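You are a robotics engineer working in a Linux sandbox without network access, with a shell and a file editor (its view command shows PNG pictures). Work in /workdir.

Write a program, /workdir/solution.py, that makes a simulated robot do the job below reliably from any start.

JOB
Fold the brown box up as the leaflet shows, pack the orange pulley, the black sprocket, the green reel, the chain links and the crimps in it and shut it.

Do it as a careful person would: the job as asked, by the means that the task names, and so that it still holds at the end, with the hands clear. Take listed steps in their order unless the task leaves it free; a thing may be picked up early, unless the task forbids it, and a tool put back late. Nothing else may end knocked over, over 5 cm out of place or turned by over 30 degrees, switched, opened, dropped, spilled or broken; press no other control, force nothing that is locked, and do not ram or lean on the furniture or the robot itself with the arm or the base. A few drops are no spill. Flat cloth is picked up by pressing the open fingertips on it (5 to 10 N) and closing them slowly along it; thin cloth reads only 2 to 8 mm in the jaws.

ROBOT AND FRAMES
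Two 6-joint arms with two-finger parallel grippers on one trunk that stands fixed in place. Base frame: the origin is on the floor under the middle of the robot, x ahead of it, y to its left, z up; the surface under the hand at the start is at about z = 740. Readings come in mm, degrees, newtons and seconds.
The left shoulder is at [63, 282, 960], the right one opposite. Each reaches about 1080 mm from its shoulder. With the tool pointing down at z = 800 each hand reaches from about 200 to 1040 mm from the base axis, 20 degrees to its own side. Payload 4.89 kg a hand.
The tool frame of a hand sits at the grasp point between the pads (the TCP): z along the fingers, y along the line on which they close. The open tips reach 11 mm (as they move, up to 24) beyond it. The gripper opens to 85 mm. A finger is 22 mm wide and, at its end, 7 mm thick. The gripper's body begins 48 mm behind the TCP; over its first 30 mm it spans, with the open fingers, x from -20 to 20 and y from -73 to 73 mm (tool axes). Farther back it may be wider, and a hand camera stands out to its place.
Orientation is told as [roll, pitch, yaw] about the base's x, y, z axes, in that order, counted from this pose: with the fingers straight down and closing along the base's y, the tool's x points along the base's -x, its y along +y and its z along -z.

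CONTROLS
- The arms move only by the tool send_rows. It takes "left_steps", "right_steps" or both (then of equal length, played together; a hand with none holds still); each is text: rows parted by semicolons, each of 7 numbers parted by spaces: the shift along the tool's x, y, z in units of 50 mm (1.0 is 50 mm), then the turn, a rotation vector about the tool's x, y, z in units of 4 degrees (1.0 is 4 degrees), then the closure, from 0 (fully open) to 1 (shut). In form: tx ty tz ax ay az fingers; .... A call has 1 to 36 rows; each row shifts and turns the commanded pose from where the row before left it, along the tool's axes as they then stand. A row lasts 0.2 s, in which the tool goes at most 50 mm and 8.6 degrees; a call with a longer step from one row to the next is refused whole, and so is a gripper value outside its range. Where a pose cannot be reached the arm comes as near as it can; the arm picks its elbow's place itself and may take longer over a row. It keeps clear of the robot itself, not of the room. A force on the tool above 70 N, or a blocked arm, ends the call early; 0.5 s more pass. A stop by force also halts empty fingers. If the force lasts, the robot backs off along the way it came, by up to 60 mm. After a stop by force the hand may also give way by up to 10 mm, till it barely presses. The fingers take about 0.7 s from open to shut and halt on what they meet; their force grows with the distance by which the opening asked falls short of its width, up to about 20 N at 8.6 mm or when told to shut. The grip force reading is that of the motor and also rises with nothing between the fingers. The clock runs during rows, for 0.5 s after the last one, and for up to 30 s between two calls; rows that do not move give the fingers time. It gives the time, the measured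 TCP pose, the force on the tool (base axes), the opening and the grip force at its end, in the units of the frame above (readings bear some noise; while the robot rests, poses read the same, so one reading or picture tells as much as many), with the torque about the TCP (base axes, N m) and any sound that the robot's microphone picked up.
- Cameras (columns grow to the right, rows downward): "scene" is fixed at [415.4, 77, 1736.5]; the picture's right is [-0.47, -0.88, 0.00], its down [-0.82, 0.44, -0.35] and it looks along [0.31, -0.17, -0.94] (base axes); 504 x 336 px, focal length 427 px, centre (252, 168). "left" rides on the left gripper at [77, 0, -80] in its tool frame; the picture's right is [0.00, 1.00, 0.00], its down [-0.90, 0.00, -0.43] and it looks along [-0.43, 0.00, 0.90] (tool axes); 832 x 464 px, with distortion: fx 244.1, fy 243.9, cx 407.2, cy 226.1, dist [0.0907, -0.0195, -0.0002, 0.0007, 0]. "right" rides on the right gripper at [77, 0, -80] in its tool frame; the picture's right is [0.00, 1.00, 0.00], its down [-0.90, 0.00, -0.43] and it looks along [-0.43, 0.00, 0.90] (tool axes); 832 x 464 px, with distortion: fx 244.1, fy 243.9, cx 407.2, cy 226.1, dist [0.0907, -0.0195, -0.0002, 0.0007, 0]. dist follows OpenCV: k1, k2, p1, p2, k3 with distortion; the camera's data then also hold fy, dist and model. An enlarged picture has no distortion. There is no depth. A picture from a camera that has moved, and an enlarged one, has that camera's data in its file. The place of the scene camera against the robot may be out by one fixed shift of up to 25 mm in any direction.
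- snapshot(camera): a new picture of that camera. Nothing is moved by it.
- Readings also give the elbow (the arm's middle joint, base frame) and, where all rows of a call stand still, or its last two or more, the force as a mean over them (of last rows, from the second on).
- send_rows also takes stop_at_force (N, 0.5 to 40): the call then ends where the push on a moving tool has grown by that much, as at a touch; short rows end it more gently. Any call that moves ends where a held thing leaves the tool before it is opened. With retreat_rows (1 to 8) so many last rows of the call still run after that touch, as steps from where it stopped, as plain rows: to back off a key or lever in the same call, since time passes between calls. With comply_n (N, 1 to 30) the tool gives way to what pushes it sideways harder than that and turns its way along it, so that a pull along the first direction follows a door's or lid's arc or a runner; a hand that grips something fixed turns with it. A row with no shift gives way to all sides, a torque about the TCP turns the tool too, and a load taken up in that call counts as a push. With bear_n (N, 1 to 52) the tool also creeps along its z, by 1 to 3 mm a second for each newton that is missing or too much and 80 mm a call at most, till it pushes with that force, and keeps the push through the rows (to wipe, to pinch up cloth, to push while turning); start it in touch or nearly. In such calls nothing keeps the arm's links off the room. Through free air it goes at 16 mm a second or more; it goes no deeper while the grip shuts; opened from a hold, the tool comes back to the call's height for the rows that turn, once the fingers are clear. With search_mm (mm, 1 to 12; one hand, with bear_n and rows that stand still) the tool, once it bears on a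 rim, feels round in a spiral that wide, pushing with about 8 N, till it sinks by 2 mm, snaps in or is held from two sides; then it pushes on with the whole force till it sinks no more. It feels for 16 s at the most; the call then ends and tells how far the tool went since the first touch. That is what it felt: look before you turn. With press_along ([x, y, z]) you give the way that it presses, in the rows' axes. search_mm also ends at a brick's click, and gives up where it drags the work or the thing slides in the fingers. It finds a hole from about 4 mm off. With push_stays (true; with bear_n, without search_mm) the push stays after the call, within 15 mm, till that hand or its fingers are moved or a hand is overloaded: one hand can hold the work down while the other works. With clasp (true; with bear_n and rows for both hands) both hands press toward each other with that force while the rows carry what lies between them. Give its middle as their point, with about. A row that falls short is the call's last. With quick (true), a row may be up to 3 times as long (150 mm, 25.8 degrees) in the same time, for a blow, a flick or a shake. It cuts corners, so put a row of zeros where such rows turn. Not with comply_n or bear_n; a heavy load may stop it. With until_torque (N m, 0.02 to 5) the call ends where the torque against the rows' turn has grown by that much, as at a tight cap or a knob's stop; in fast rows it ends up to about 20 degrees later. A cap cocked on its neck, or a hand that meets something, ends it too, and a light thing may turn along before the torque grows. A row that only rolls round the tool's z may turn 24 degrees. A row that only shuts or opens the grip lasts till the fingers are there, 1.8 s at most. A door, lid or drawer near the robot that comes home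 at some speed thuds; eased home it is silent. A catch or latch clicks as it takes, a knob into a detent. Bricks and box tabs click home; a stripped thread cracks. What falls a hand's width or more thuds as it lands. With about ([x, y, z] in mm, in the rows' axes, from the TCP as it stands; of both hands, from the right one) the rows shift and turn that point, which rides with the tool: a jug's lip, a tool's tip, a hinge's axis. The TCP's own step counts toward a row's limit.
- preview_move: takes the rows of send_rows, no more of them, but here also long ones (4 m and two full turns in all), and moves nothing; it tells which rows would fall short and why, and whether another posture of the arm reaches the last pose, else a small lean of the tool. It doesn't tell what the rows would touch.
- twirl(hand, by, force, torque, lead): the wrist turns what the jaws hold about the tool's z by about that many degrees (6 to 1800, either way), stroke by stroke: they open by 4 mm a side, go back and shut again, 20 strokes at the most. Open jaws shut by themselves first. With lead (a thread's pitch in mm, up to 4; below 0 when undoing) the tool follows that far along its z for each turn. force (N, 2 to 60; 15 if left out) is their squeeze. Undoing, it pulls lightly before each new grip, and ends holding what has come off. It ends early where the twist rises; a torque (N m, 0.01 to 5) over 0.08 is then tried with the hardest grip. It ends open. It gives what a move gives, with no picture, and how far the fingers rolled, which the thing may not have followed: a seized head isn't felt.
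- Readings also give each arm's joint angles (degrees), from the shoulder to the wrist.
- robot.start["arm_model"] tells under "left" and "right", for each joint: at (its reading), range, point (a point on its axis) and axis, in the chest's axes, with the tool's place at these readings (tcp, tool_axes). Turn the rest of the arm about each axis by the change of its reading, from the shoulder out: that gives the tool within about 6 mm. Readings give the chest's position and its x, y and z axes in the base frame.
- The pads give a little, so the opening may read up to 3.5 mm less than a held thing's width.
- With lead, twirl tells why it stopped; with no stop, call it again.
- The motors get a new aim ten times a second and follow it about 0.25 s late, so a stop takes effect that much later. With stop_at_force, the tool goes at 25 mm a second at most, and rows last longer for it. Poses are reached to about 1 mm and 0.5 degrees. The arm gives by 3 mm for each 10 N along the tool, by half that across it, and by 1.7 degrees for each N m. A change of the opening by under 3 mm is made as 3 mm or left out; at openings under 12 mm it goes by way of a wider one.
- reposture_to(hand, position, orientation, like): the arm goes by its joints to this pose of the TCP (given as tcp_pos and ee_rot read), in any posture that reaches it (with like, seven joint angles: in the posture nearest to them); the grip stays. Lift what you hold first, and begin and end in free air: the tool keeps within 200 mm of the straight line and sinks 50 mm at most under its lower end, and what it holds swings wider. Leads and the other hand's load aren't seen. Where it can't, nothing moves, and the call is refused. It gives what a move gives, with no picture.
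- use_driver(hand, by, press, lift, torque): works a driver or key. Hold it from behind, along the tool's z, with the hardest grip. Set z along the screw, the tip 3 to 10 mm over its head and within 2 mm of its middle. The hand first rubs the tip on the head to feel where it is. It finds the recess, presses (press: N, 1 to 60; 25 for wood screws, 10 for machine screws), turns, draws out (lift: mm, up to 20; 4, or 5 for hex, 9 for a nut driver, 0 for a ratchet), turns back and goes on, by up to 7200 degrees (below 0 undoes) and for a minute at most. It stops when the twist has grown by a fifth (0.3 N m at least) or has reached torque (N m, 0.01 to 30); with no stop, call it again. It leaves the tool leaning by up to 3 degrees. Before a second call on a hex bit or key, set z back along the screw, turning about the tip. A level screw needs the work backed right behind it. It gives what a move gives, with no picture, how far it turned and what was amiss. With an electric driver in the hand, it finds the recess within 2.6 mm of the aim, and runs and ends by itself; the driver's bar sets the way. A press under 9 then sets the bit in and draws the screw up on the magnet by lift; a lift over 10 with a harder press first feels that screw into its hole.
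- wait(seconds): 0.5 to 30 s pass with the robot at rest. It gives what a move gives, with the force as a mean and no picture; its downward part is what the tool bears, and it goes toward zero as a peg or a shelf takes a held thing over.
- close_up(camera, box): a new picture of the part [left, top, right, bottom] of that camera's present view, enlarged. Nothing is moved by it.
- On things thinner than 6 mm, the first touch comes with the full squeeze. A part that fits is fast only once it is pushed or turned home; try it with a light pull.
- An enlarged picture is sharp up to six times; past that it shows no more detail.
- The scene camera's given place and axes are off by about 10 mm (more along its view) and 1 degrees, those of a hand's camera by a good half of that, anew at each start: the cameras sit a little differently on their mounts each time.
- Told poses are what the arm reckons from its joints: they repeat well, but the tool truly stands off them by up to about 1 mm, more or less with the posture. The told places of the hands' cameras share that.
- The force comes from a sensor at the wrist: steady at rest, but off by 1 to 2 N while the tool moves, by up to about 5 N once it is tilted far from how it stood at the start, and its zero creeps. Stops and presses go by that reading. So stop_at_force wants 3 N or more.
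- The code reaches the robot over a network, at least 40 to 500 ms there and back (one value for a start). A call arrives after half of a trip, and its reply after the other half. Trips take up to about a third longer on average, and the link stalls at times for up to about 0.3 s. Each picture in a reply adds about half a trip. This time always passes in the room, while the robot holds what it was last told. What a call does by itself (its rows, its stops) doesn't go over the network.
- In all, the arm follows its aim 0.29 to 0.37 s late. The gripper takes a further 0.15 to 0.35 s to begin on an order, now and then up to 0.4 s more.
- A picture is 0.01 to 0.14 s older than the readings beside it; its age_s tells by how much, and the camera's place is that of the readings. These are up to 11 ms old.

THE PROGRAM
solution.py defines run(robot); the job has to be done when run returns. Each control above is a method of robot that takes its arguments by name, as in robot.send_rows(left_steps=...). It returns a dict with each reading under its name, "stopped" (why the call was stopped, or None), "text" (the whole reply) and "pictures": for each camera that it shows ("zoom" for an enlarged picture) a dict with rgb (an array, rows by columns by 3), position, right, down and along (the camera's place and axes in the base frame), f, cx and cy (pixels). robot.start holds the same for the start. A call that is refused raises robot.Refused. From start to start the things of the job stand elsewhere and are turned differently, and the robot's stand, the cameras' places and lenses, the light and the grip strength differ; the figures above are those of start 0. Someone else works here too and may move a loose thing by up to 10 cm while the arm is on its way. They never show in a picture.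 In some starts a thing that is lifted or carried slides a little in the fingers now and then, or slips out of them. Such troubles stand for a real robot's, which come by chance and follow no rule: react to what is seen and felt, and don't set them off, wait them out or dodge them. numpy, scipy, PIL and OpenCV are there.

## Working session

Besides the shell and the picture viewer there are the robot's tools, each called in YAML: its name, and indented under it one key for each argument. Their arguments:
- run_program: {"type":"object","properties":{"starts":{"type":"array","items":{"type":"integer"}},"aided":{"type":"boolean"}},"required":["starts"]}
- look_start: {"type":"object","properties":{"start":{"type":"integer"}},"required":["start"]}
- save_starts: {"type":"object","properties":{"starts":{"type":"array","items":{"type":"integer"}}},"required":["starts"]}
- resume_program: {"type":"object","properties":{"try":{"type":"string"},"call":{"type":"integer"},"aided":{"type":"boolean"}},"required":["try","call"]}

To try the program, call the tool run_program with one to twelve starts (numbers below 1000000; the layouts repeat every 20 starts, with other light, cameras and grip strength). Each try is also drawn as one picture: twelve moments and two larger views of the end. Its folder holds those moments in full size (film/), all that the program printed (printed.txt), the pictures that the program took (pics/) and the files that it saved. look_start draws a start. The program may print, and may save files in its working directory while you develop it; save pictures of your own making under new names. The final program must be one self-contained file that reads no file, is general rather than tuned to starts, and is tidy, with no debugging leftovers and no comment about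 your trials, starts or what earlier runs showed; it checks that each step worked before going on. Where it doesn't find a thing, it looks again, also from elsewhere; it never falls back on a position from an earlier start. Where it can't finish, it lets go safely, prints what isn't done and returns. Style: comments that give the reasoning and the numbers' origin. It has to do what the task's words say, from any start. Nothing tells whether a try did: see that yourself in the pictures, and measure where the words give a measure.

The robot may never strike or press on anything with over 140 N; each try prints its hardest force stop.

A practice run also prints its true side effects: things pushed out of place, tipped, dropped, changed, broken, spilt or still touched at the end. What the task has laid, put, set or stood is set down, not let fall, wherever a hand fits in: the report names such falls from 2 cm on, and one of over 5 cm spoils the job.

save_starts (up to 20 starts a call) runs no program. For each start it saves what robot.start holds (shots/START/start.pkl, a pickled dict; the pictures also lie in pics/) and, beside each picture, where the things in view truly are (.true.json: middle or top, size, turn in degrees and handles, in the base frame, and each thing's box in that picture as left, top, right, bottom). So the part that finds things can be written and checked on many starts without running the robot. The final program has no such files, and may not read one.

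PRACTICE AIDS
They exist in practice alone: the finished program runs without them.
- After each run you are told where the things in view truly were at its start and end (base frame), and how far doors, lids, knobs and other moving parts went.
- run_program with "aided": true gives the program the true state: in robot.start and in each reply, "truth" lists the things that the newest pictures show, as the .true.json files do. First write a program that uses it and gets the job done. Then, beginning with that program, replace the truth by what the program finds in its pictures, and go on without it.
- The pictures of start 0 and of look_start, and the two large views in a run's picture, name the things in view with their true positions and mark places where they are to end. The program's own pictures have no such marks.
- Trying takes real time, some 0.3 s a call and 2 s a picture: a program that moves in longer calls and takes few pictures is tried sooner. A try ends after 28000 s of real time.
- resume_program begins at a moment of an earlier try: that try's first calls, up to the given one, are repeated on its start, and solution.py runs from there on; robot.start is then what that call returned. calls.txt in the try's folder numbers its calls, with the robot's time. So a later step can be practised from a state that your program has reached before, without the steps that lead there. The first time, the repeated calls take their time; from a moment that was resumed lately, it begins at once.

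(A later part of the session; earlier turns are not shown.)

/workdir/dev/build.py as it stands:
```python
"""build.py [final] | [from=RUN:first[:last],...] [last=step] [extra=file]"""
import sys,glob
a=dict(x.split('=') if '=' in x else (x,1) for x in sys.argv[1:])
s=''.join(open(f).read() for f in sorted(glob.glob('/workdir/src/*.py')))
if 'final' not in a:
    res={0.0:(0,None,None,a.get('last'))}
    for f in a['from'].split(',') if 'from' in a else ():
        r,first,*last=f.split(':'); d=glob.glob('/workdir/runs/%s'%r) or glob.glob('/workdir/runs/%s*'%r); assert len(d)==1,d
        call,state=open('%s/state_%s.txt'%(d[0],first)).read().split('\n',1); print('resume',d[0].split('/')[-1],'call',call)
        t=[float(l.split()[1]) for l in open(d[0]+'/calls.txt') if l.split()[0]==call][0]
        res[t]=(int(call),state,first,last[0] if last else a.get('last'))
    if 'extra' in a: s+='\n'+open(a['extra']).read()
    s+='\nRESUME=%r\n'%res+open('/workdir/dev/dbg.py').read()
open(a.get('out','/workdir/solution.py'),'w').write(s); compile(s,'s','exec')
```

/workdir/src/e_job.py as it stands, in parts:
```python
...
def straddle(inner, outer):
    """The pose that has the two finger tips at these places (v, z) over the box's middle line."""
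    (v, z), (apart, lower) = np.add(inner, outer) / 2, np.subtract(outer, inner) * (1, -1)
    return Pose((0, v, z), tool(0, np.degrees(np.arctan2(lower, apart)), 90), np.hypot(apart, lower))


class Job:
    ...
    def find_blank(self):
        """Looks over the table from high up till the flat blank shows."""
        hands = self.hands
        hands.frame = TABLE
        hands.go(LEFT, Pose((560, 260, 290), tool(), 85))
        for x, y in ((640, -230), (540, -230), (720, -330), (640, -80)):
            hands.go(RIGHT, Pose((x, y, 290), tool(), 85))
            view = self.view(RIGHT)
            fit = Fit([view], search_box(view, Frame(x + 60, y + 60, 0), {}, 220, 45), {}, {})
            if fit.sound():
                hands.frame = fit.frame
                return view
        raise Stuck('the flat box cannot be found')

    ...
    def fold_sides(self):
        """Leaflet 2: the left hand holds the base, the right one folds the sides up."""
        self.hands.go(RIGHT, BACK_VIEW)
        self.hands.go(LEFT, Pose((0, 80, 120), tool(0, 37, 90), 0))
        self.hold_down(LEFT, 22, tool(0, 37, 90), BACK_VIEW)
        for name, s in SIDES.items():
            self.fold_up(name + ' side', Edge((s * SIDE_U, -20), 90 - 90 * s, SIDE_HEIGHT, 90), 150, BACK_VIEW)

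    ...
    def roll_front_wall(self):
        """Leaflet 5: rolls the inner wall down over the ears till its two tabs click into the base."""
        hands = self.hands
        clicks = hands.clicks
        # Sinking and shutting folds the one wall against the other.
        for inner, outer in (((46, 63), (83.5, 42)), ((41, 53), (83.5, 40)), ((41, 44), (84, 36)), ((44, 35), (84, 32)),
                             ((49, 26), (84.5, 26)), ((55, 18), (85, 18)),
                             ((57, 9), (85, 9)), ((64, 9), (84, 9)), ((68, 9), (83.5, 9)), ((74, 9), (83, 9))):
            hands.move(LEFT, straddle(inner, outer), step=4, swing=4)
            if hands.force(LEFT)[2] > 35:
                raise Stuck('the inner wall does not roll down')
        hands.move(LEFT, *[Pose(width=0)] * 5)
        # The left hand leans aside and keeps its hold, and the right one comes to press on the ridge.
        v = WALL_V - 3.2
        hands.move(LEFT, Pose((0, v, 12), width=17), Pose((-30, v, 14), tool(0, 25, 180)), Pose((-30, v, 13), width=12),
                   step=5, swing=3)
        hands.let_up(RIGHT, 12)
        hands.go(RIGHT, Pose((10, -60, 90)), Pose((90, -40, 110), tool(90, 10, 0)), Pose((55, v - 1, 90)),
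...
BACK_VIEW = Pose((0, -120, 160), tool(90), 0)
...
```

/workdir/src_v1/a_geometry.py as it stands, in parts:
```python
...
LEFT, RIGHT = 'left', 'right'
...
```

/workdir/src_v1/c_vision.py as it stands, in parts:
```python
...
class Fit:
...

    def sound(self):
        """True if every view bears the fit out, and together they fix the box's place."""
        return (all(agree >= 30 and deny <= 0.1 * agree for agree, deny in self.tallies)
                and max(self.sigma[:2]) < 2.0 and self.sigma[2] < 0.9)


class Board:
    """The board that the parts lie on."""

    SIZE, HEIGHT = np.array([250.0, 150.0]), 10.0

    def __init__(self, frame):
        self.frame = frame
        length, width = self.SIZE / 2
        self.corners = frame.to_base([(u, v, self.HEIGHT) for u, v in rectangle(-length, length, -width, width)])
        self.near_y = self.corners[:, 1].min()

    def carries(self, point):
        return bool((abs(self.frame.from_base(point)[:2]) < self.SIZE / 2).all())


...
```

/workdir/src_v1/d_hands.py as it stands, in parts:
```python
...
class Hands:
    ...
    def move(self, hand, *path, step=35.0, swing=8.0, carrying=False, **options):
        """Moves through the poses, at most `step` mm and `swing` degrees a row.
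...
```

resume_program:
  try: "053_start25"
  call: 119
  aided: true

```text
start 25: the program ran to its end; ended at 353 s after 12 calls; force stops 0; side effects: none; picture: runs/055_start25/film.png
truly, at the start (base frame, mm): brown box middle [719.0, -168.0, 741.0], turned 178.0 degrees; orange pulley middle [665.0, 170.0, 758.0], turned -90.0 degrees; brown box inside top [719.0, -170.0, 743.0], turned 178.0 degrees; black sprocket middle [705.0, 90.0, 758.0], turned -90.0 degrees; green reel middle [750.0, 170.0, 759.0], turned -90.0 degrees; chain links middle [795.0, 90.0, 759.0], turned -90.0 degrees; crimps middle [840.0, 170.0, 759.0], turned -90.0 degrees; brown box right back ear middle [602.0, -270.0, 741.0], turned to 0.0 degrees (shut 90.0, open 0.0); brown box back wall middle [715.0, -274.0, 741.0], turned to -0.0 degrees (shut 90.0, open 0.0); brown box right lid wing middle [609.0, -374.0, 741.0], turned to 0.0 degrees (shut 90.0, open 0.0); brown box right side middle [606.0, -164.0, 741.0], turned to 0.0 degrees (shut 90.0, open 0.0); brown box lid middle [712.0, -374.0, 741.0], turned to 0.0 degrees (shut 90.0, open 0.0); brown box left back ear middle [828.0, -277.0, 741.0], turned to 0.0 degrees (shut 90.0, open 0.0); brown box left lid wing middle [815.0, -381.0, 741.0], turned to 0.0 degrees (shut 90.0, open 0.0); brown box lid flap middle [709.0, -470.0, 741.0], turned to 0.0 degrees (shut 90.0, open 0.0); brown box left side middle [832.0, -172.0, 741.0], turned to 0.0 degrees (shut 90.0, open 0.0)
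truly, at the end (base frame, mm): brown box middle [628.0, -167.0, 742.0], turned -179.0 degrees; orange pulley middle [665.0, 170.0, 758.0], turned -90.0 degrees; brown box inside top [628.0, -169.0, 743.0], turned -179.0 degrees; black sprocket middle [705.0, 90.0, 758.0], turned -90.0 degrees; green reel middle [750.0, 170.0, 759.0], turned -90.0 degrees; chain links middle [795.0, 90.0, 759.0], turned -90.0 degrees; crimps middle [840.0, 170.0, 759.0], turned -90.0 degrees; brown box inner wall middle [626.0, -73.0, 803.0], turned to 38.7 degrees (shut 90.0, open 0.0); brown box wall top middle [626.0, -56.0, 783.0], turned to 43.6 degrees (shut 90.0, open 0.0); brown box right back ear middle [564.0, -245.0, 769.0], turned to 93.4 degrees (shut 90.0, open 0.0); brown box left back ear middle [695.0, -243.0, 769.0], turned to 93.8 degrees (shut 90.0, open 0.0); brown box left front ear middle [689.0, -87.0, 769.0], turned to 88.5 degrees (shut 90.0, open 0.0); brown box front wall middle [626.0, -71.0, 761.0], turned to 51.8 degrees (shut 90.0, open 0.0); brown box right side middle [536.0, -169.0, 765.0], turned to 82.5 degrees (shut 90.0, open 0.0); brown box left side middle [720.0, -166.0, 765.0], turned to 83.0 degrees (shut 90.0, open 0.0); brown box right front ear middle [563.0, -89.0, 769.0], turned to 87.5 degrees (shut 90.0, open 0.0)
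truly, parts that move: brown box right back ear turns from 90 (shut) to 0 (open) degrees: 0 at the start, -9 to 172 on the way, 93.4 at the end; brown box back wall turns from 90 (shut) to 0 (open) degrees: -0 at the start, -0 to -0 on the way, 0 at the end; brown box right lid wing turns from 90 (shut) to 0 (open) degrees: 0 at the start, 0 to 0 on the way, 0 at the end; brown box right side turns from 90 (shut) to 0 (open) degrees: 0 at the start, -0.6 to 138.8 on the way, 82.5 at the end; brown box lid turns from 90 (shut) to 0 (open) degrees: 0 at the start, 0 to 0 on the way, -0 at the end; brown box left back ear turns from 90 (shut) to 0 (open) degrees: 0 at the start, -10.8 to 172 on the way, 93.8 at the end; brown box left lid wing turns from 90 (shut) to 0 (open) degrees: 0 at the start, 0 to 0 on the way, 0 at the end; brown box lid flap turns from 90 (shut) to 0 (open) degrees: 0 at the start, 0 to 0 on the way, 0 at the end
== roll_front_wall call 119 t 0
Stopped: the inner wall does not roll down. Not done: roll front wall, end.
  131 end [ 629.1 -164.6    1.2] err [1.1 2.8 0.3] iw 0/39 ridge 0/44 nbe 91/93 fbe 90/94 ffe 89/88 fw 0/52 ns 75/82 fs 75/83 nfe 90/88
calls 131 t 352.3 cpu 0
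```

resume_program:
  try: "053_start23"
  call: 120
  aided: true

```text
start 23: the program ran to its end; ended at 387 s after 27 calls; force stops 0; side effects: none; picture: runs/056_start23/film.png
truly, at the start (base frame, mm): brown box middle [745.0, -199.0, 741.0], turned -180.0 degrees; orange pulley middle [665.0, 170.0, 758.0], turned -90.0 degrees; brown box inside top [745.0, -200.0, 743.0], turned -180.0 degrees; black sprocket middle [705.0, 90.0, 758.0], turned -90.0 degrees; green reel middle [750.0, 170.0, 759.0], turned -90.0 degrees; chain links middle [795.0, 90.0, 759.0], turned -90.0 degrees; crimps middle [840.0, 170.0, 759.0], turned -90.0 degrees; brown box right side middle [632.0, -199.0, 741.0], turned to 0.0 degrees (shut 90.0, open 0.0); brown box right back ear middle [632.0, -304.0, 741.0], turned to 0.0 degrees (shut 90.0, open 0.0); brown box back wall middle [745.0, -305.0, 741.0], turned to -0.0 degrees (shut 90.0, open 0.0); brown box right front ear middle [631.0, -92.0, 741.0], turned to -0.0 degrees (shut 90.0, open 0.0); brown box front wall middle [745.0, -93.0, 741.0], turned to -0.0 degrees (shut 90.0, open 0.0); brown box right lid wing middle [643.0, -408.0, 741.0], turned to 0.0 degrees (shut 90.0, open 0.0); brown box lid middle [745.0, -405.0, 741.0], turned to 0.0 degrees (shut 90.0, open 0.0); brown box left side middle [858.0, -198.0, 741.0], turned to 0.0 degrees (shut 90.0, open 0.0); brown box left back ear middle [858.0, -304.0, 741.0], turned to 0.0 degrees (shut 90.0, open 0.0)
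truly, at the end (base frame, mm): brown box middle [632.0, -171.0, 742.0], turned -177.0 degrees; orange pulley middle [665.0, 170.0, 758.0], turned -90.0 degrees; brown box inside top [633.0, -173.0, 743.0], turned -177.0 degrees; black sprocket middle [705.0, 90.0, 758.0], turned -90.0 degrees; green reel middle [750.0, 170.0, 759.0], turned -90.0 degrees; chain links middle [795.0, 90.0, 759.0], turned -90.0 degrees; crimps middle [840.0, 170.0, 759.0], turned -90.0 degrees; brown box lid middle [642.0, -377.0, 741.0], turned to 0.1 degrees (shut 90.0, open 0.0); brown box right back ear middle [573.0, -250.0, 766.0], turned to 93.6 degrees (shut 90.0, open 0.0); brown box right lid wing middle [539.0, -385.0, 742.0], turned to 0.0 degrees (shut 90.0, open 0.0); brown box back wall middle [637.0, -277.0, 742.0], turned to -0.1 degrees (shut 90.0, open 0.0); brown box left back ear middle [698.0, -245.0, 766.0], turned to 93.4 degrees (shut 90.0, open 0.0); brown box lid flap middle [646.0, -473.0, 742.0], turned to 0.0 degrees (shut 90.0, open 0.0); brown box left lid wing middle [745.0, -375.0, 742.0], turned to 0.0 degrees (shut 90.0, open 0.0); brown box right side middle [543.0, -175.0, 766.0], turned to 88.7 degrees (shut 90.0, open 0.0); brown box wall top middle [629.0, -93.0, 790.0], turned to 80.5 degrees (shut 90.0, open 0.0)
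truly, parts that move: brown box right side turns from 90 (shut) to 0 (open) degrees: 0 at the start, -0.3 to 137.9 on the way, 88.7 at the end; brown box right back ear turns from 90 (shut) to 0 (open) degrees: 0 at the start, -7 to 172 on the way, 93.6 at the end; brown box back wall turns from 90 (shut) to 0 (open) degrees: -0 at the start, -0.1 to -0 on the way, -0.1 at the end; brown box right front ear turns from 90 (shut) to 0 (open) degrees: -0 at the start, -7.1 to 165.3 on the way, 89.6 at the end; brown box front wall turns from 90 (shut) to 0 (open) degrees: -0 at the start, -0 to 92 on the way, 89.5 at the end; brown box right lid wing turns from 90 (shut) to 0 (open) degrees: 0 at the start, 0 to 0 on the way, 0 at the end; brown box lid turns from 90 (shut) to 0 (open) degrees: 0 at the start, 0 to 0.1 on the way, 0.1 at the end; brown box left side turns from 90 (shut) to 0 (open) degrees: 0 at the start, 0 to 139.8 on the way, 88.7 at the end
== roll_front_wall call 120 t 0
   > 126 ['roll_front_wall:1121'] stopped in row 3 (left hand): the held thing left the tool; the commanded pose is now the 
   > 139 ['roll_front_wall:1139'] heard: click, click
== next fold_lid_flaps call 144
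The box is folded, packed and shut.
  147 end [ 629.7 -171.5    2.3] err [-2.6 -0.7 -0.2] nbe 92/94 fbe 91/93 ns 89/89 ridge 82/80
calls 147 t 386.2 cpu 0
```

```bash
cd /workdir; for r in 054_start21 055_start25 056_start23; do echo == $r; cut -c1-200 runs/$r/trace.txt | sed 's/roll_front_wall//' | head -20; done
```

```text
== 054_start21
128 t314 :1121 | l tip [-0.3 65.5 53.4] aim [-0.  64.8 52.5] F [-1.5 -0.1  1.8] w 43.7 g 1 ridge=57 iw=13 fw=89 fbe=93 nbe=93 nfe=107 ffe=104 ns=77 
129 t316 :1121 | l tip [ 0.  62.5 49.6] aim [ 0.  62.2 46.5] F [0.1 0.  4. ] w 43.7 g 1 ridge=64 iw=16 fw=92 nfe=114 ffe=111 ns=82 
130 t317 :1121 | l tip [-0.1 62.7 44.7] aim [-0.  62.5 40. ] F [-2.4  0.3  8.3] w 44.0 g 1 ridge=72 iw=21 ns=88 
131 t318 :1121 | l tip [ 0.  62.5 40.5] aim [-0.  64.  33.5] F [-1.1 -1.7 10.4] w 41.9 g 3 ridge=76 iw=28 nfe=110 ns=92 
132 t319 :1121 | l tip [-0.  63.3 38.8] aim [-0.  66.8 26. ] F [-3.3 -4.4 22.5] w 37.5 g 5 ridge=62 iw=52 nfe=108 ffe=108 
133 t321 :1121 | l tip [-0.  69.2 19.1] aim [-0. 70. 18.] F [-0.3 -1.6  3.6] w 30.1 g 2 ridge=94 iw=55 fw=88 nfe=90 ffe=90 ns=90 
134 t323 :1121 | l tip [-0.3 70.8 10. ] aim [ 0. 71.  9.] F [-0.2 -1.5  3.3] w 27.6 g 1 iw=62 ridge=97 
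135 t324 :1121 | l tip [-0.4 69.7  9.5] aim [-0. 74.  9.] F [  1.1 -11.9   0.2] w 23.2 g 10 iw=67 ridge=94 
136 t326 :1121 | l tip [-0.5 72.   9.8] aim [-0.  75.8  9. ] F [  0.2 -11.2   1.9] w 19.2 g 13 iw=84 ridge=82 
137 t327 :1121 | l tip [-0.6 76.6 10.5] aim [-0.  78.5  9. ] F [  0.3 -10.    1.2] w 9.3 g 19 iw=110 fw=90 ridge=70 
138 t329 :1124 | l tip [-0.4 76.7  9.4] aim [-0.  78.5  9. ] F [-0.7  0.5  1. ] w 9.3 g 33 iw=102 ridge=79 ['stopped in row 1 (left hand): the held thing left the tool; ']
139 t330 :1124 | l tip [-0.4 76.7  9.4] aim [-0.  78.5  9. ] F [-0.6 -4.9  1. ] w 9.3 g 33  
140 t334 :1127 | l tip [-30.2  77.9  13.6] aim [-30.   78.3  13. ] F [ 0.9 -2.  -0.5] w 12.4 g 1 iw=100 fs=89 
141 t336 :1129 let_up:769 | r tip [ -2.1 -28.8  23.5] aim [  1.3 -31.2  41.2] F [ 0.5 -0.5 -0.2] w 0.0 g 24 ridge=80 
142 t341 :1130 | r tip [56.  77.1 64.4] aim [55.  77.3 64. ] F [-1.6 -2.3 -0.5] w 0.0 g 24  
143 t343 :1132 | r tip [55.3 77.3 52.3] aim [55.  77.3 45. ] F [-0.   0.1  1.7] w 0.0 g 24  ['heard: click, click', 'stopped in row 9 (right hand): the force on the tool changed']
144 t346 :1142 | l tip [-30.5  78.7  13.5] aim [-30.   78.3  13. ] F [ 0.  -0.1 -1.7] w 30.1 g 0  
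145 t349 :1143 let_up:769 | r tip [ 55.3  76.9 116.8] aim [ 55.3  77.3 117.3] F [-0.2 -0.4 -0.7] w 0.0 g 24  
146 t353 :1149 | r tip [  -9.7 -200.2  201. ] aim [ -10. -200.  200.] F [0.9 0.6 0.6] w 0.0 g 24  
147 t356 :1150 | l tip [-30.4  78.4 110.9] aim [-30.   78.3 110. ] F [ 0.5  0.5 -2.1] w 30.4 g 0  
== 055_start25
120 t330 :1121 | l tip [-0.4 65.4 53.2] aim [ 0.  64.8 52.5] F [-0.2  2.8  0. ] w 43.7 g 0 ridge=62 iw=11 fw=86 fbe=94 nbe=93 nfe=105 ffe=104 ns=77 
121 t331 :1121 | l tip [-0.1 61.6 50. ] aim [ 0.  62.2 46.5] F [-1.2  0.9  5.2] w 44.5 g 2 ridge=67 iw=13 fw=91 nfe=114 ffe=113 ns=82 
122 t333 :1121 | l tip [-0.1 61.2 46.1] aim [-0.  62.5 40. ] F [-1.8  1.  10.1] w 44.9 g 2 ridge=74 iw=16 ns=87 
123 t334 :1121 | l tip [ 0.2 60.8 44.8] aim [ 0.  64.  33.5] F [-2.8 -2.7 18.4] w 42.1 g 5 ridge=76 iw=20 ffe=115 ns=90 
124 t336 :1121 | l tip [-0.2 60.6 43.1] aim [-0.  66.8 26. ] F [-5.8 -6.4 29.1] w 38.6 g 8 ridge=78 iw=24 ffe=113 ns=92 
125 t338 :1121 | l tip [ 0.  61.9 38.1] aim [-0. 70. 18.] F [ -7.3 -10.3  34.6] w 33.9 g 12 ridge=51 iw=66 nfe=109 ffe=104 
126 t339 :1121 | l tip [ 0.3 62.5 36.7] aim [-0. 71.  9.] F [-8.8 -8.1 48.8] w 33.1 g 12 ridge=48 iw=72 nfe=108 
127 t341 withdraw:1433 | l tip [ 0.3 62.6 36.3] aim [ 0.3 62.5  3. ] F [-2.3  0.7  1.8] w 33.1 g 12 iw=75 ffe=102 ['stopped in row 2 (left hand): the force on the tool changed ']
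128 t343 withdraw:1434 release:777 | l tip [ 0.8 62.9 35.7] aim [ 0.3 62.6 36.3] F [0.7 1.  1.9] w 43.3 g 0 ridge=60 iw=58 fw=89 nfe=92 ffe=92 ns=86 
129 t347 withdraw:1435 let_up:769 | l tip [  1.4  62.3 184.2] aim [  0.8  62.9 185. ] F [ 0.   0.2 -0.4] w 43.3 g 0 ns=82 fs=83 ffe=88 nfe=88 fw=52 iw=39 
130 t352 withdraw:1435 let_up:769 | r tip [ -1.3 -26.7 166.5] aim [  1.2 -32.1 185. ] F [-0.1 -0.3 -0.1] w 0.0 g 18 ridge=44 
== 056_start23
121 t323 :1121 | l tip [ 1.6 64.9 54.6] aim [-0.  64.7 52.5] F [2.8 0.2 2.5] w 42.8 g 0 ridge=6 iw=68 fw=91 fbe=93 nbe=94 nfe=98 ffe=96 ns=75 
122 t325 :1121 | l tip [ 1.6 61.6 53.8] aim [ 0.  62.2 46.5] F [ 0.8  0.4 11.3] w 44.0 g 3 iw=74 nfe=100 ffe=97 
123 t326 :1121 | l tip [ 1.6 61.2 49.3] aim [-0.  62.5 40. ] F [-0.2 -2.1 13.1] w 44.4 g 4 iw=84 ridge=9 ns=79 
124 t328 :1121 | l tip [ 1.7 60.  46.8] aim [ 0.  64.  33.5] F [-0.4 -5.6 20.9] w 42.4 g 8 iw=92 ridge=7 ns=81 
125 t330 :1121 | l tip [ 1.4 64.  35. ] aim [ 0.  66.8 26. ] F [-1.1 -2.8 15. ] w 36.8 g 6 ridge=15 iw=110 fw=90 nfe=90 ffe=90 ns=83 
126 t332 :1121 | l tip [ 1.6 67.  31.5] aim [-0. 70. 18.] F [-1.2  0.8  3.2] w 28.0 g 3 ridge=24 ffe=91 ['stopped in row 3 (left hand): the held thing left the tool; ']
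127 t334 :1121 | l tip [ 0.4 66.4 18.8] aim [-0. 70. 18.] F [ 2.1 -9.2  3.5] w 32.0 g 5 iw=117 ridge=27 ffe=90 ns=85 
128 t336 :1121 | l tip [ 0.6 68.1 10. ] aim [ 0. 71.  9.] F [ 0.5 -4.9  3.3] w 29.6 g 3 ridge=34 
129 t338 :1121 | l tip [ 0.7 71.2  5.8] aim [-0. 74.  9.] F [ 3.4 -8.1 -0.2] w 21.2 g 5 iw=124 ridge=38 ns=87 
130 t339 :1121 | l tip [ 0.1 73.8  4.9] aim [ 0.  75.8  9. ] F [ 1.1 -6.8 -0.6] w 16.8 g 4 ridge=46 
131 t341 :1121 | l tip [-0.1 77.5  4.9] aim [-0.  78.5  9. ] F [ 1.6 -3.1 -0.5] w 9.6 g 7 iw=121 ridge=58 
132 t344 :1124 | l tip [-0.2 77.7  4.9] aim [-0.  78.5  9. ] F [ 1.9 -4.1 -0.2] w 9.2 g 30  
133 t348 :1127 | l tip [-28.8  76.9  12.6] aim [-30.   78.3  13. ] F [ 2.7 -2.   1.2] w 12.4 g 2 ridge=54 fs=88 
134 t350 :1129 let_up:769 | r tip [ -2.6 -29.3  23.2] aim [  1.5 -31.6  41.4] F [ 0.   0.1 -0.4] w 0.0 g 23  
135 t355 :1130 | r tip [55.4 76.9 64.2] aim [55.  77.3 64. ] F [ 1.5  1.9 -0.4] w 0.0 g 23  
136 t358 :1132 | r tip [55.4 77.1 54.5] aim [55.  77.3 45. ] F [-0.  -0.3  1.9] w 0.0 g 23  ['stopped in row 8 (right hand): the force on the tool changed']
137 t361 :1136 bear:760 | r tip [55.5 76.7 52.5] aim [55.4 77.1 54.5] F [-4.9 -2.7 19.2] w 0.0 g 21 iw=107 ridge=69 
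138 t364 :1139 | l tip [-28.8  77.7  11.4] aim [-30.   78.3  13. ] F [3.8 1.6 0.3] w 9.2 g 24 ridge=72 ns=88 
139 t367 :1139 | l tip [-29.8  78.   12.1] aim [-30.   78.3  13. ] F [1.5 1.3 0.3] w 14.4 g 0 iw=98 ridge=80 ['heard: click, click']
140 t369 :1142 | l tip [-30.5  77.8  12.1] aim [-30.   78.3  13. ] F [1.5 1.5 0.2] w 30.4 g 0  
```

```bash
cd /workdir; python3 - <<'E'
p='src/c_vision.py'; s=open(p).read()
old=s[s.index("    def sound(self):"):s.index("class Board:")]
new='''    def agrees(self):
        """True if every view bears the fit out."""
        return all(agree >= 30 and deny <= 0.1 * agree for agree, deny in self.tallies)

    def sound(self):
        """True if the views also fix the box's place well enough to work by."""
        return self.agrees() and max(self.sigma[:2]) < 2.0 and self.sigma[2] < 0.9


'''
s=s.replace(old,new); open(p,'w').write(s)
p='src/e_job.py'; s=open(p).read()
s=s.replace('''220, 45), {}, {})
            if fit.sound():''','''220, 45), {}, {}, {RIGHT: np.zeros(6)})
            if fit.agrees():''')
s=s.replace("SIDE_HEIGHT, 90), 150, BACK_VIEW)","SIDE_HEIGHT, 90), 168, BACK_VIEW)")
old=s[s.index("        for inner, outer in (((46, 63)"):s.index("            hands.move(LEFT, straddle(inner, outer), step=4, swing=4)\n")]
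new="""        for inner, outer in (((51, 56), (84, 41)), ((49, 40), (85, 36)), ((51, 28), (85, 28)), ((55, 18), (85, 18)),
                             ((57, 9), (85, 9)), ((64, 9), (84, 9)), ((68, 9), (83.5, 9)), ((74, 9), (83, 9))):
"""
s=s.replace(old,new)
open(p,'w').write(s)
E
cat dev/t9.py; python3 dev/build.py last=roll_front_wall
```

```text
exec(open('/workdir/dev/vt.py').read())
import json
def load(f):
    d=json.load(open(f[:-4]+'.json')); d['rgb']=cv2.imread(f)[...,::-1]; return d
ims=[]
for f,(x,y) in zip(sorted(glob.glob('runs/053_start34/pics/*right.png'))[-4:],((640, -230), (540, -230), (720, -330), (640, -80))):
    v=View('right',load(f),np.zeros(6)); fr=search_box(v,Frame(x+60,y+60,0),{},220,45); fit=Fit([v],fr,{},{})
    print(fr.pose,fit.frame.pose,fit.tallies,fit.sigma,v.red[200,470],v.warm[200,470],v.rgb[200,470],v.card.mean(),v.table.mean())
    ims.append(draw(fit,0))
ims[1]=(np.dstack([v.card,v.table,v.backdrop])*200).astype(np.uint8)
cv2.imwrite('pics/m.png',np.vstack([np.hstack(ims[:2]),np.hstack(ims[2:])]))
```

run_program:
  starts: [21,25,34,23]
  aided: true

```text
start 21: the program ran to its end; ended at 276 s after 116 calls; force stops 1, the hardest at 70 N; side effects: none; picture: runs/057_start21/film.png
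truly, at the start (base frame, mm): brown box middle [740.0, -181.0, 741.0], turned 167.0 degrees; orange pulley middle [665.0, 170.0, 758.0], turned -90.0 degrees; brown box inside top [740.0, -182.0, 743.0], turned 167.0 degrees; black sprocket middle [705.0, 90.0, 758.0], turned -90.0 degrees; green reel middle [750.0, 170.0, 759.0], turned -90.0 degrees; chain links middle [795.0, 90.0, 759.0], turned -90.0 degrees; crimps middle [840.0, 170.0, 759.0], turned -90.0 degrees; brown box right side middle [630.0, -155.0, 741.0], turned to 0.0 degrees (shut 90.0, open 0.0); brown box right front ear middle [655.0, -51.0, 741.0], turned to -0.0 degrees (shut 90.0, open 0.0); brown box right back ear middle [606.0, -258.0, 741.0], turned to 0.0 degrees (shut 90.0, open 0.0); brown box front wall middle [764.0, -78.0, 741.0], turned to -0.0 degrees (shut 90.0, open 0.0); brown box back wall middle [716.0, -284.0, 741.0], turned to -0.0 degrees (shut 90.0, open 0.0); brown box right lid wing middle [592.0, -361.0, 741.0], turned to 0.0 degrees (shut 90.0, open 0.0); brown box wall top middle [771.0, -51.0, 741.0], turned to -0.0 degrees (shut 90.0, open 0.0); brown box inner wall middle [777.0, -25.0, 741.0], turned to 0.0 degrees (shut 90.0, open 0.0); goods board middle [750.0, 130.0, 745.0], turned -90.0 degrees
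truly, at the end (base frame, mm): brown box middle [629.0, -168.0, 742.0], turned 179.0 degrees; orange pulley middle [665.0, 170.0, 758.0], turned -90.0 degrees; brown box inside top [629.0, -170.0, 743.0], turned 179.0 degrees; black sprocket middle [705.0, 90.0, 758.0], turned -90.0 degrees; green reel middle [750.0, 170.0, 759.0], turned -90.0 degrees; chain links middle [795.0, 90.0, 759.0], turned -90.0 degrees; crimps middle [840.0, 170.0, 759.0], turned -90.0 degrees; brown box left front ear middle [724.0, -62.0, 765.0], turned to -7.2 degrees (shut 90.0, open 0.0); brown box right back ear middle [562.0, -244.0, 769.0], turned to 93.2 degrees (shut 90.0, open 0.0); brown box left back ear middle [691.0, -246.0, 766.0], turned to 93.1 degrees (shut 90.0, open 0.0); brown box left side middle [719.0, -169.0, 766.0], turned to 88.5 degrees (shut 90.0, open 0.0); brown box right side middle [537.0, -167.0, 765.0], turned to 81.1 degrees (shut 90.0, open 0.0); brown box back wall middle [628.0, -274.0, 742.0], turned to 0.1 degrees (shut 90.0, open 0.0); brown box wall top middle [631.0, -35.0, 742.0], turned to -0.0 degrees (shut 90.0, open 0.0); brown box inner wall middle [631.0, -8.0, 742.0], turned to -0.0 degrees (shut 90.0, open 0.0); brown box front wall middle [631.0, -62.0, 742.0], turned to 0.2 degrees (shut 90.0, open 0.0)
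truly, parts that move: brown box right side turns from 90 (shut) to 0 (open) degrees: 0 at the start, -0.2 to 155.9 on the way, 81.1 at the end; brown box right front ear turns from 90 (shut) to 0 (open) degrees: -0 at the start, -62.9 to 0.5 on the way, -33.3 at the end; brown box right back ear turns from 90 (shut) to 0 (open) degrees: 0 at the start, -62.8 to 172 on the way, 93.2 at the end; brown box front wall turns from 90 (shut) to 0 (open) degrees: -0 at the start, -0 to 0.3 on the way, 0.2 at the end; brown box back wall turns from 90 (shut) to 0 (open) degrees: -0 at the start, -0 to 0.2 on the way, 0.1 at the end; brown box right lid wing turns from 90 (shut) to 0 (open) degrees: 0 at the start, -3.3 to 0 on the way, -0.3 at the end; brown box wall top turns from 90 (shut) to 0 (open) degrees: -0 at the start, -0 to -0 on the way, -0 at the end; brown box inner wall turns from 90 (shut) to 0 (open) degrees: 0 at the start, 0 to 0 on the way, -0 at the end
 ffe 0/-37 nbe 0/-33
  86 r (149, 8) [ 628.7 -167.3   -1.2] err [-1.3 -0.3  0.1] nfe 0/-33 ffe 0/-37 nbe 0/-33
== fold_back_ears call 86 t 198
  93 r (116, 2) [ 629.8 -166.6   -1.3] err [-0.2  0.2  0. ] fs 83/83 nfe 0/-33 ffe 0/-37 fbe 90/93
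  100 r (144, 0) [ 629.8 -167.2   -1.4] err [-0.3 -0.3 -0. ] ns 82/81 nfe 0/-33 ffe 0/-37 nbe 90/93
== fold_front_ears call 100 t 233
  106 l (117, 9) [ 627.2 -165.5   -1.3] err [-0.6  0.6 -0.1] 
  111 l (115, 10) [ 627.3 -165.5   -1.2] err [-0.7  0.6  0.2] 
   > 113 ['fold_ears:1074', 'fold_ear:1058'] stopped in row 12 (left hand): the force on the tool passed its limit at 70 N (the reading
Stopped: the left hand was stopped (stopped in row 12 (left hand): the force on the tool passed its limit at 70 N (the readings are from after the stop); the commanded pose is now the measured one). Not done: fold front ears, raise front wall, roll front wall, end.
  116 end [ 627.3 -165.5   -1.2] err [-1.7  2.5 -0.5] ffe 0/-7 fs 84/88
calls 116 t 275.4 cpu 4

start 25: the program ran to its end; ended at 277 s after 103 calls; force stops 1, the hardest at 71 N; side effects: none; picture: runs/057_start25/film.png
truly, at the start (base frame, mm): brown box middle [719.0, -168.0, 741.0], turned 178.0 degrees; orange pulley middle [665.0, 170.0, 758.0], turned -90.0 degrees; brown box inside top [719.0, -170.0, 743.0], turned 178.0 degrees; black sprocket middle [705.0, 90.0, 758.0], turned -90.0 degrees; green reel middle [750.0, 170.0, 759.0], turned -90.0 degrees; chain links middle [795.0, 90.0, 759.0], turned -90.0 degrees; crimps middle [840.0, 170.0, 759.0], turned -90.0 degrees; brown box right back ear middle [602.0, -270.0, 741.0], turned to 0.0 degrees (shut 90.0, open 0.0); brown box back wall middle [715.0, -274.0, 741.0], turned to -0.0 degrees (shut 90.0, open 0.0); brown box right lid wing middle [609.0, -374.0, 741.0], turned to 0.0 degrees (shut 90.0, open 0.0); brown box right side middle [606.0, -164.0, 741.0], turned to 0.0 degrees (shut 90.0, open 0.0); brown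 box lid middle [712.0, -374.0, 741.0], turned to 0.0 degrees (shut 90.0, open 0.0); brown box left back ear middle [828.0, -277.0, 741.0], turned to 0.0 degrees (shut 90.0, open 0.0); brown box left lid wing middle [815.0, -381.0, 741.0], turned to 0.0 degrees (shut 90.0, open 0.0); brown box lid flap middle [709.0, -470.0, 741.0], turned to 0.0 degrees (shut 90.0, open 0.0); brown box left side middle [832.0, -172.0, 741.0], turned to 0.0 degrees (shut 90.0, open 0.0)
truly, at the end (base frame, mm): brown box middle [628.0, -170.0, 742.0], turned -180.0 degrees; orange pulley middle [665.0, 170.0, 758.0], turned -90.0 degrees; brown box inside top [628.0, -172.0, 743.0], turned -180.0 degrees; black sprocket middle [705.0, 90.0, 758.0], turned -90.0 degrees; green reel middle [750.0, 170.0, 759.0], turned -90.0 degrees; chain links middle [795.0, 90.0, 759.0], turned -90.0 degrees; crimps middle [840.0, 170.0, 759.0], turned -90.0 degrees; brown box left front ear middle [714.0, -62.0, 765.0], turned to 3.5 degrees (shut 90.0, open 0.0); brown box right back ear middle [563.0, -246.0, 769.0], turned to 95.5 degrees (shut 90.0, open 0.0); brown box left back ear middle [690.0, -247.0, 764.0], turned to 92.6 degrees (shut 90.0, open 0.0); brown box left side middle [716.0, -170.0, 766.0], turned to 92.1 degrees (shut 90.0, open 0.0); brown box right side middle [536.0, -171.0, 765.0], turned to 82.5 degrees (shut 90.0, open 0.0); brown box back wall middle [629.0, -276.0, 741.0], turned to -0.0 degrees (shut 90.0, open 0.0); brown box wall top middle [627.0, -37.0, 742.0], turned to -0.0 degrees (shut 90.0, open 0.0); brown box inner wall middle [627.0, -10.0, 742.0], turned to -0.0 degrees (shut 90.0, open 0.0); brown box front wall middle [627.0, -65.0, 742.0], turned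 to 0.0 degrees (shut 90.0, open 0.0)
truly, parts that move: brown box right back ear turns from 90 (shut) to 0 (open) degrees: 0 at the start, -67.7 to 172 on the way, 95.5 at the end; brown box back wall turns from 90 (shut) to 0 (open) degrees: -0 at the start, -0 to -0 on the way, -0 at the end; brown box right lid wing turns from 90 (shut) to 0 (open) degrees: 0 at the start, 0 to 0 on the way, 0 at the end; brown box right side turns from 90 (shut) to 0 (open) degrees: 0 at the start, -0.3 to 157.5 on the way, 82.5 at the end; brown box lid turns from 90 (shut) to 0 (open) degrees: 0 at the start, 0 to 0 on the way, 0 at the end; brown box left back ear turns from 90 (shut) to 0 (open) degrees: 0 at the start, -68.1 to 172 on the way, 92.6 at the end; brown box left lid wing turns from 90 (shut) to 0 (open) degrees: 0 at the start, 0 to 0 on the way, 0 at the end; brown box lid flap turns from 90 (shut) to 0 (open) degrees: 0 at the start, 0 to 0 on the way, 0 at the end
ffe 0/-37 nbe 0/-37
  71 r (113, 11) [ 628.3 -167.5    0.1] err [ 0.1  0.7 -0. ] nfe 0/-37 ffe 0/-37 nbe 0/-37
== fold_back_ears call 71 t 185
  78 r (110, 4) [ 628.6 -167.     0.1] err [ 0.4  1.2 -0. ] fs 83/82 nfe 0/-37 ffe 0/-37 fbe 90/93
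  85 r (139, 0) [ 628.2 -167.3    0.2] err [0.2 0.8 0.2] ns 84/82 nfe 0/-37 ffe 0/-37 nbe 90/96
== fold_front_ears call 85 t 224
  91 l (137, 8) [ 626.  -166.2    0.2] err [-0.1  1.8  0. ] 
  96 l (143, 8) [ 626.5 -166.1    0.2] err [ 0.3  1.9 -0.2] 
   > 98 ['fold_ears:1074', 'fold_ear:1058'] stopped in row 14 (left hand): the force on the tool passed its limit at 71 N (the reading
Stopped: the left hand was stopped (stopped in row 14 (left hand): the force on the tool passed its limit at 71 N (the readings are from after the stop); the commanded pose is now the measured one). Not done: fold front ears, raise front wall, roll front wall, end.
  103 end [ 626.5 -166.1    0.2] err [-1.7  4.2 -0.1] ffe 0/4 fs 83/92 nfe 0/-37
calls 103 t 275.9 cpu 4

start 34: the program ran to its end; ended at 294 s after 123 calls; force stops 1, the hardest at 72 N; side effects: none; picture: runs/057_start34/film.png
truly, at the start (base frame, mm): brown box middle [738.0, -91.0, 741.0], turned 159.0 degrees; orange pulley middle [665.0, 270.0, 758.0], turned -90.0 degrees; brown box inside top [738.0, -92.0, 743.0], turned 159.0 degrees; black sprocket middle [705.0, 190.0, 758.0], turned -90.0 degrees; green reel middle [750.0, 270.0, 759.0], turned -90.0 degrees; chain links middle [795.0, 190.0, 759.0], turned -90.0 degrees; crimps middle [840.0, 270.0, 759.0], turned -90.0 degrees; brown box right back ear middle [595.0, -148.0, 741.0], turned to 0.0 degrees (shut 90.0, open 0.0); brown box right lid wing middle [567.0, -249.0, 741.0], turned to 0.0 degrees (shut 90.0, open 0.0); brown box right side middle [633.0, -50.0, 741.0], turned to 0.0 degrees (shut 90.0, open 0.0); brown box back wall middle [700.0, -189.0, 741.0], turned to -0.0 degrees (shut 90.0, open 0.0); goods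 board middle [750.0, 230.0, 745.0], turned -90.0 degrees; brown box lid middle [664.0, -283.0, 741.0], turned to 0.0 degrees (shut 90.0, open 0.0); brown box right front ear middle [672.0, 50.0, 741.0], turned to -0.0 degrees (shut 90.0, open 0.0); duster middle [824.0, 529.0, 760.0], its own corners [[754.0, 443.0, 741.0], [852.0, 486.0, 741.0], [919.0, 648.0, 758.0], [801.0, 462.0, 798.0]], 27% lying open; brown box lid flap middle [630.0, -373.0, 741.0], turned to 0.0 degrees (shut 90.0, open 0.0)
truly, at the end (base frame, mm): brown box middle [634.0, -72.0, 742.0], turned -180.0 degrees; orange pulley middle [665.0, 270.0, 758.0], turned -90.0 degrees; brown box inside top [634.0, -74.0, 743.0], turned -180.0 degrees; black sprocket middle [705.0, 190.0, 758.0], turned -90.0 degrees; green reel middle [750.0, 270.0, 759.0], turned -90.0 degrees; chain links middle [795.0, 190.0, 759.0], turned -90.0 degrees; crimps middle [840.0, 270.0, 759.0], turned -90.0 degrees; brown box right front ear middle [528.0, 33.0, 762.0], turned to -20.5 degrees (shut 90.0, open 0.0); brown box right back ear middle [565.0, -149.0, 771.0], turned to 92.5 degrees (shut 90.0, open 0.0); brown box left back ear middle [701.0, -149.0, 770.0], turned to 92.7 degrees (shut 90.0, open 0.0); brown box left side middle [727.0, -72.0, 765.0], turned to 79.6 degrees (shut 90.0, open 0.0); brown box right side middle [539.0, -72.0, 765.0], turned to 76.0 degrees (shut 90.0, open 0.0); brown box back wall middle [634.0, -178.0, 742.0], turned to -0.0 degrees (shut 90.0, open 0.0); brown box left front ear middle [698.0, 8.0, 770.0], turned to 87.2 degrees (shut 90.0, open 0.0); brown box wall top middle [633.0, 61.0, 742.0], turned to 0.0 degrees (shut 90.0, open 0.0); brown box inner wall middle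 [633.0, 88.0, 742.0], turned to -0.0 degrees (shut 90.0, open 0.0)
truly, parts that move: brown box right back ear turns from 90 (shut) to 0 (open) degrees: 0 at the start, -65.6 to 172 on the way, 92.5 at the end; brown box right lid wing turns from 90 (shut) to 0 (open) degrees: 0 at the start, -0.6 to 0 on the way, 0 at the end; brown box right side turns from 90 (shut) to 0 (open) degrees: 0 at the start, -0.3 to 156.8 on the way, 76 at the end; brown box back wall turns from 90 (shut) to 0 (open) degrees: -0 at the start, -0 to 0.1 on the way, -0 at the end; brown box lid turns from 90 (shut) to 0 (open) degrees: 0 at the start, -0.2 to 0 on the way, -0 at the end; brown box right front ear turns from 90 (shut) to 0 (open) degrees: -0 at the start, -65.6 to 0.4 on the way, -20.5 at the end; brown box lid flap turns from 90 (shut) to 0 (open) degrees: 0 at the start, 0 to 0.3 on the way, 0.3 at the end; brown box front wall turns from 90 (shut) to 0 (open) degrees: -0 at the start, -0 to 0.2 on the way, 0.1 at the end
0.1] err [ 0.9 -0.4  0.1] nfe 0/-35 ffe 0/-29 nbe 0/-35
== fold_back_ears call 86 t 200
  93 r (125, 4) [630.4 -68.2   0.2] err [0.4 0.4 0.1] fs 82/81 nfe 0/-35 ffe 0/-29 fbe 91/93
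  100 r (147, 0) [630.2 -68.2   0.3] err [0.1 0.4 0.1] ns 83/82 nfe 0/-35 ffe 0/-29 nbe 90/93
== fold_front_ears call 100 t 235
  106 l (133, 7) [627.6 -68.9   0.4] err [-0.2 -0.3  0. ] ffe 0/-29
  111 l (133, 7) [628.3 -69.2   0.5] err [ 0.1 -0.7  0.2] 
  118 l (159, 1) [628.9 -69.4   0.7] err [-0.2 -0.8 -0. ] ffe 90/87
   > 120 ['fold_ears:1074', 'fold_ear:1058'] stopped in row 6 (left hand): the force on the tool passed its limit at 72 N (the readings
Stopped: the left hand was stopped (stopped in row 6 (left hand): the force on the tool passed its limit at 72 N (the readings are from after the stop); the commanded pose is now the measured one). Not done: fold front ears, raise front wall, roll front wall, end.
  123 end [628.9 -69.4   0.7] err [-5.1  2.7  0.7] nfe 0/-20 ns 83/76
calls 123 t 294.1 cpu 4

start 23: the program ran to its end; ended at 270 s after 104 calls; force stops 1, the hardest at 71 N; side effects: none; picture: runs/057_start23/film.png
truly, at the start (base frame, mm): brown box middle [745.0, -199.0, 741.0], turned -180.0 degrees; orange pulley middle [665.0, 170.0, 758.0], turned -90.0 degrees; brown box inside top [745.0, -200.0, 743.0], turned -180.0 degrees; black sprocket middle [705.0, 90.0, 758.0], turned -90.0 degrees; green reel middle [750.0, 170.0, 759.0], turned -90.0 degrees; chain links middle [795.0, 90.0, 759.0], turned -90.0 degrees; crimps middle [840.0, 170.0, 759.0], turned -90.0 degrees; brown box right side middle [632.0, -199.0, 741.0], turned to 0.0 degrees (shut 90.0, open 0.0); brown box right back ear middle [632.0, -304.0, 741.0], turned to 0.0 degrees (shut 90.0, open 0.0); brown box back wall middle [745.0, -305.0, 741.0], turned to -0.0 degrees (shut 90.0, open 0.0); brown box right front ear middle [631.0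, -92.0, 741.0], turned to -0.0 degrees (shut 90.0, open 0.0); brown box front wall middle [745.0, -93.0, 741.0], turned to -0.0 degrees (shut 90.0, open 0.0); brown box right lid wing middle [643.0, -408.0, 741.0], turned to 0.0 degrees (shut 90.0, open 0.0); brown box lid middle [745.0, -405.0, 741.0], turned to 0.0 degrees (shut 90.0, open 0.0); brown box left side middle [858.0, -198.0, 741.0], turned to 0.0 degrees (shut 90.0, open 0.0); brown box left back ear middle [858.0, -304.0, 741.0], turned to 0.0 degrees (shut 90.0, open 0.0)
truly, at the end (base frame, mm): brown box middle [630.0, -170.0, 742.0], turned -178.0 degrees; orange pulley middle [665.0, 170.0, 758.0], turned -90.0 degrees; brown box inside top [630.0, -172.0, 743.0], turned -178.0 degrees; black sprocket middle [705.0, 90.0, 758.0], turned -90.0 degrees; green reel middle [750.0, 170.0, 759.0], turned -90.0 degrees; chain links middle [795.0, 90.0, 759.0], turned -90.0 degrees; crimps middle [840.0, 170.0, 759.0], turned -90.0 degrees; brown box left front ear middle [715.0, -60.0, 765.0], turned to 0.7 degrees (shut 90.0, open 0.0); brown box right back ear middle [567.0, -248.0, 769.0], turned to 96.0 degrees (shut 90.0, open 0.0); brown box left back ear middle [694.0, -245.0, 765.0], turned to 93.3 degrees (shut 90.0, open 0.0); brown box left side middle [718.0, -168.0, 766.0], turned to 91.8 degrees (shut 90.0, open 0.0); brown box right side middle [538.0, -173.0, 765.0], turned to 82.8 degrees (shut 90.0, open 0.0); brown box back wall middle [633.0, -276.0, 742.0], turned to -0.0 degrees (shut 90.0, open 0.0); brown box wall top middle [626.0, -37.0, 742.0], turned to -0.0 degrees (shut 90.0, open 0.0); brown box inner wall middle [625.0, -10.0, 742.0], turned to -0.0 degrees (shut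 90.0, open 0.0); brown box front wall middle [627.0, -65.0, 742.0], turned to 0.0 degrees (shut 90.0, open 0.0)
truly, parts that move: brown box right side turns from 90 (shut) to 0 (open) degrees: 0 at the start, -0.2 to 157.5 on the way, 82.8 at the end; brown box right back ear turns from 90 (shut) to 0 (open) degrees: 0 at the start, -67.9 to 172 on the way, 96 at the end; brown box back wall turns from 90 (shut) to 0 (open) degrees: -0 at the start, -0 to -0 on the way, -0 at the end; brown box right front ear turns from 90 (shut) to 0 (open) degrees: -0 at the start, -68 to 0.2 on the way, -37 at the end; brown box front wall turns from 90 (shut) to 0 (open) degrees: -0 at the start, -0 to -0 on the way, 0 at the end; brown box right lid wing turns from 90 (shut) to 0 (open) degrees: 0 at the start, 0 to 0 on the way, 0 at the end; brown box lid turns from 90 (shut) to 0 (open) degrees: 0 at the start, 0 to 0 on the way, -0 at the end; brown box left side turns from 90 (shut) to 0 (open) degrees: 0 at the start, 0 to 157.7 on the way, 91.8 at the end
rr [-2.5 -0.8  0.6] nfe 0/-37 ffe 0/-38 nbe 0/-37 fbe 0/-38
== fold_back_ears call 72 t 180
  79 r (120, 8) [ 630.1 -169.1    1.6] err [-0.3 -0.5  0.1] fs 84/84 nfe 0/-37 ffe 0/-38 fbe 90/93 nbe 0/-37
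  86 r (146, 0) [ 630.4 -168.9    1.5] err [ 0.3 -0.3  0. ] ns 84/83 nfe 0/-37 ffe 0/-38 nbe 91/96
== fold_front_ears call 86 t 220
  92 l (134, 8) [ 628.5 -168.8    1.6] err [-0.5 -0.5  0.1] ffe 0/-38 nfe 0/-37
  97 l (130, 8) [ 628.8 -169.     1.7] err [-0.4 -0.5  0. ] nfe 0/-37 ffe 0/-38
   > 99 ['fold_ears:1074', 'fold_ear:1058'] stopped in row 13 (left hand): the force on the tool passed its limit at 71 N (the reading
Stopped: the left hand was stopped (stopped in row 13 (left hand): the force on the tool passed its limit at 71 N (the readings are from after the stop); the commanded pose is now the measured one). Not done: fold front ears, raise front wall, roll front wall, end.
  104 end [ 628.8 -169.     1.7] err [-1.4  1.3  0. ] ffe 0/1 fs 84/92 nfe 0/-37
calls 104 t 269.8 cpu 4
```

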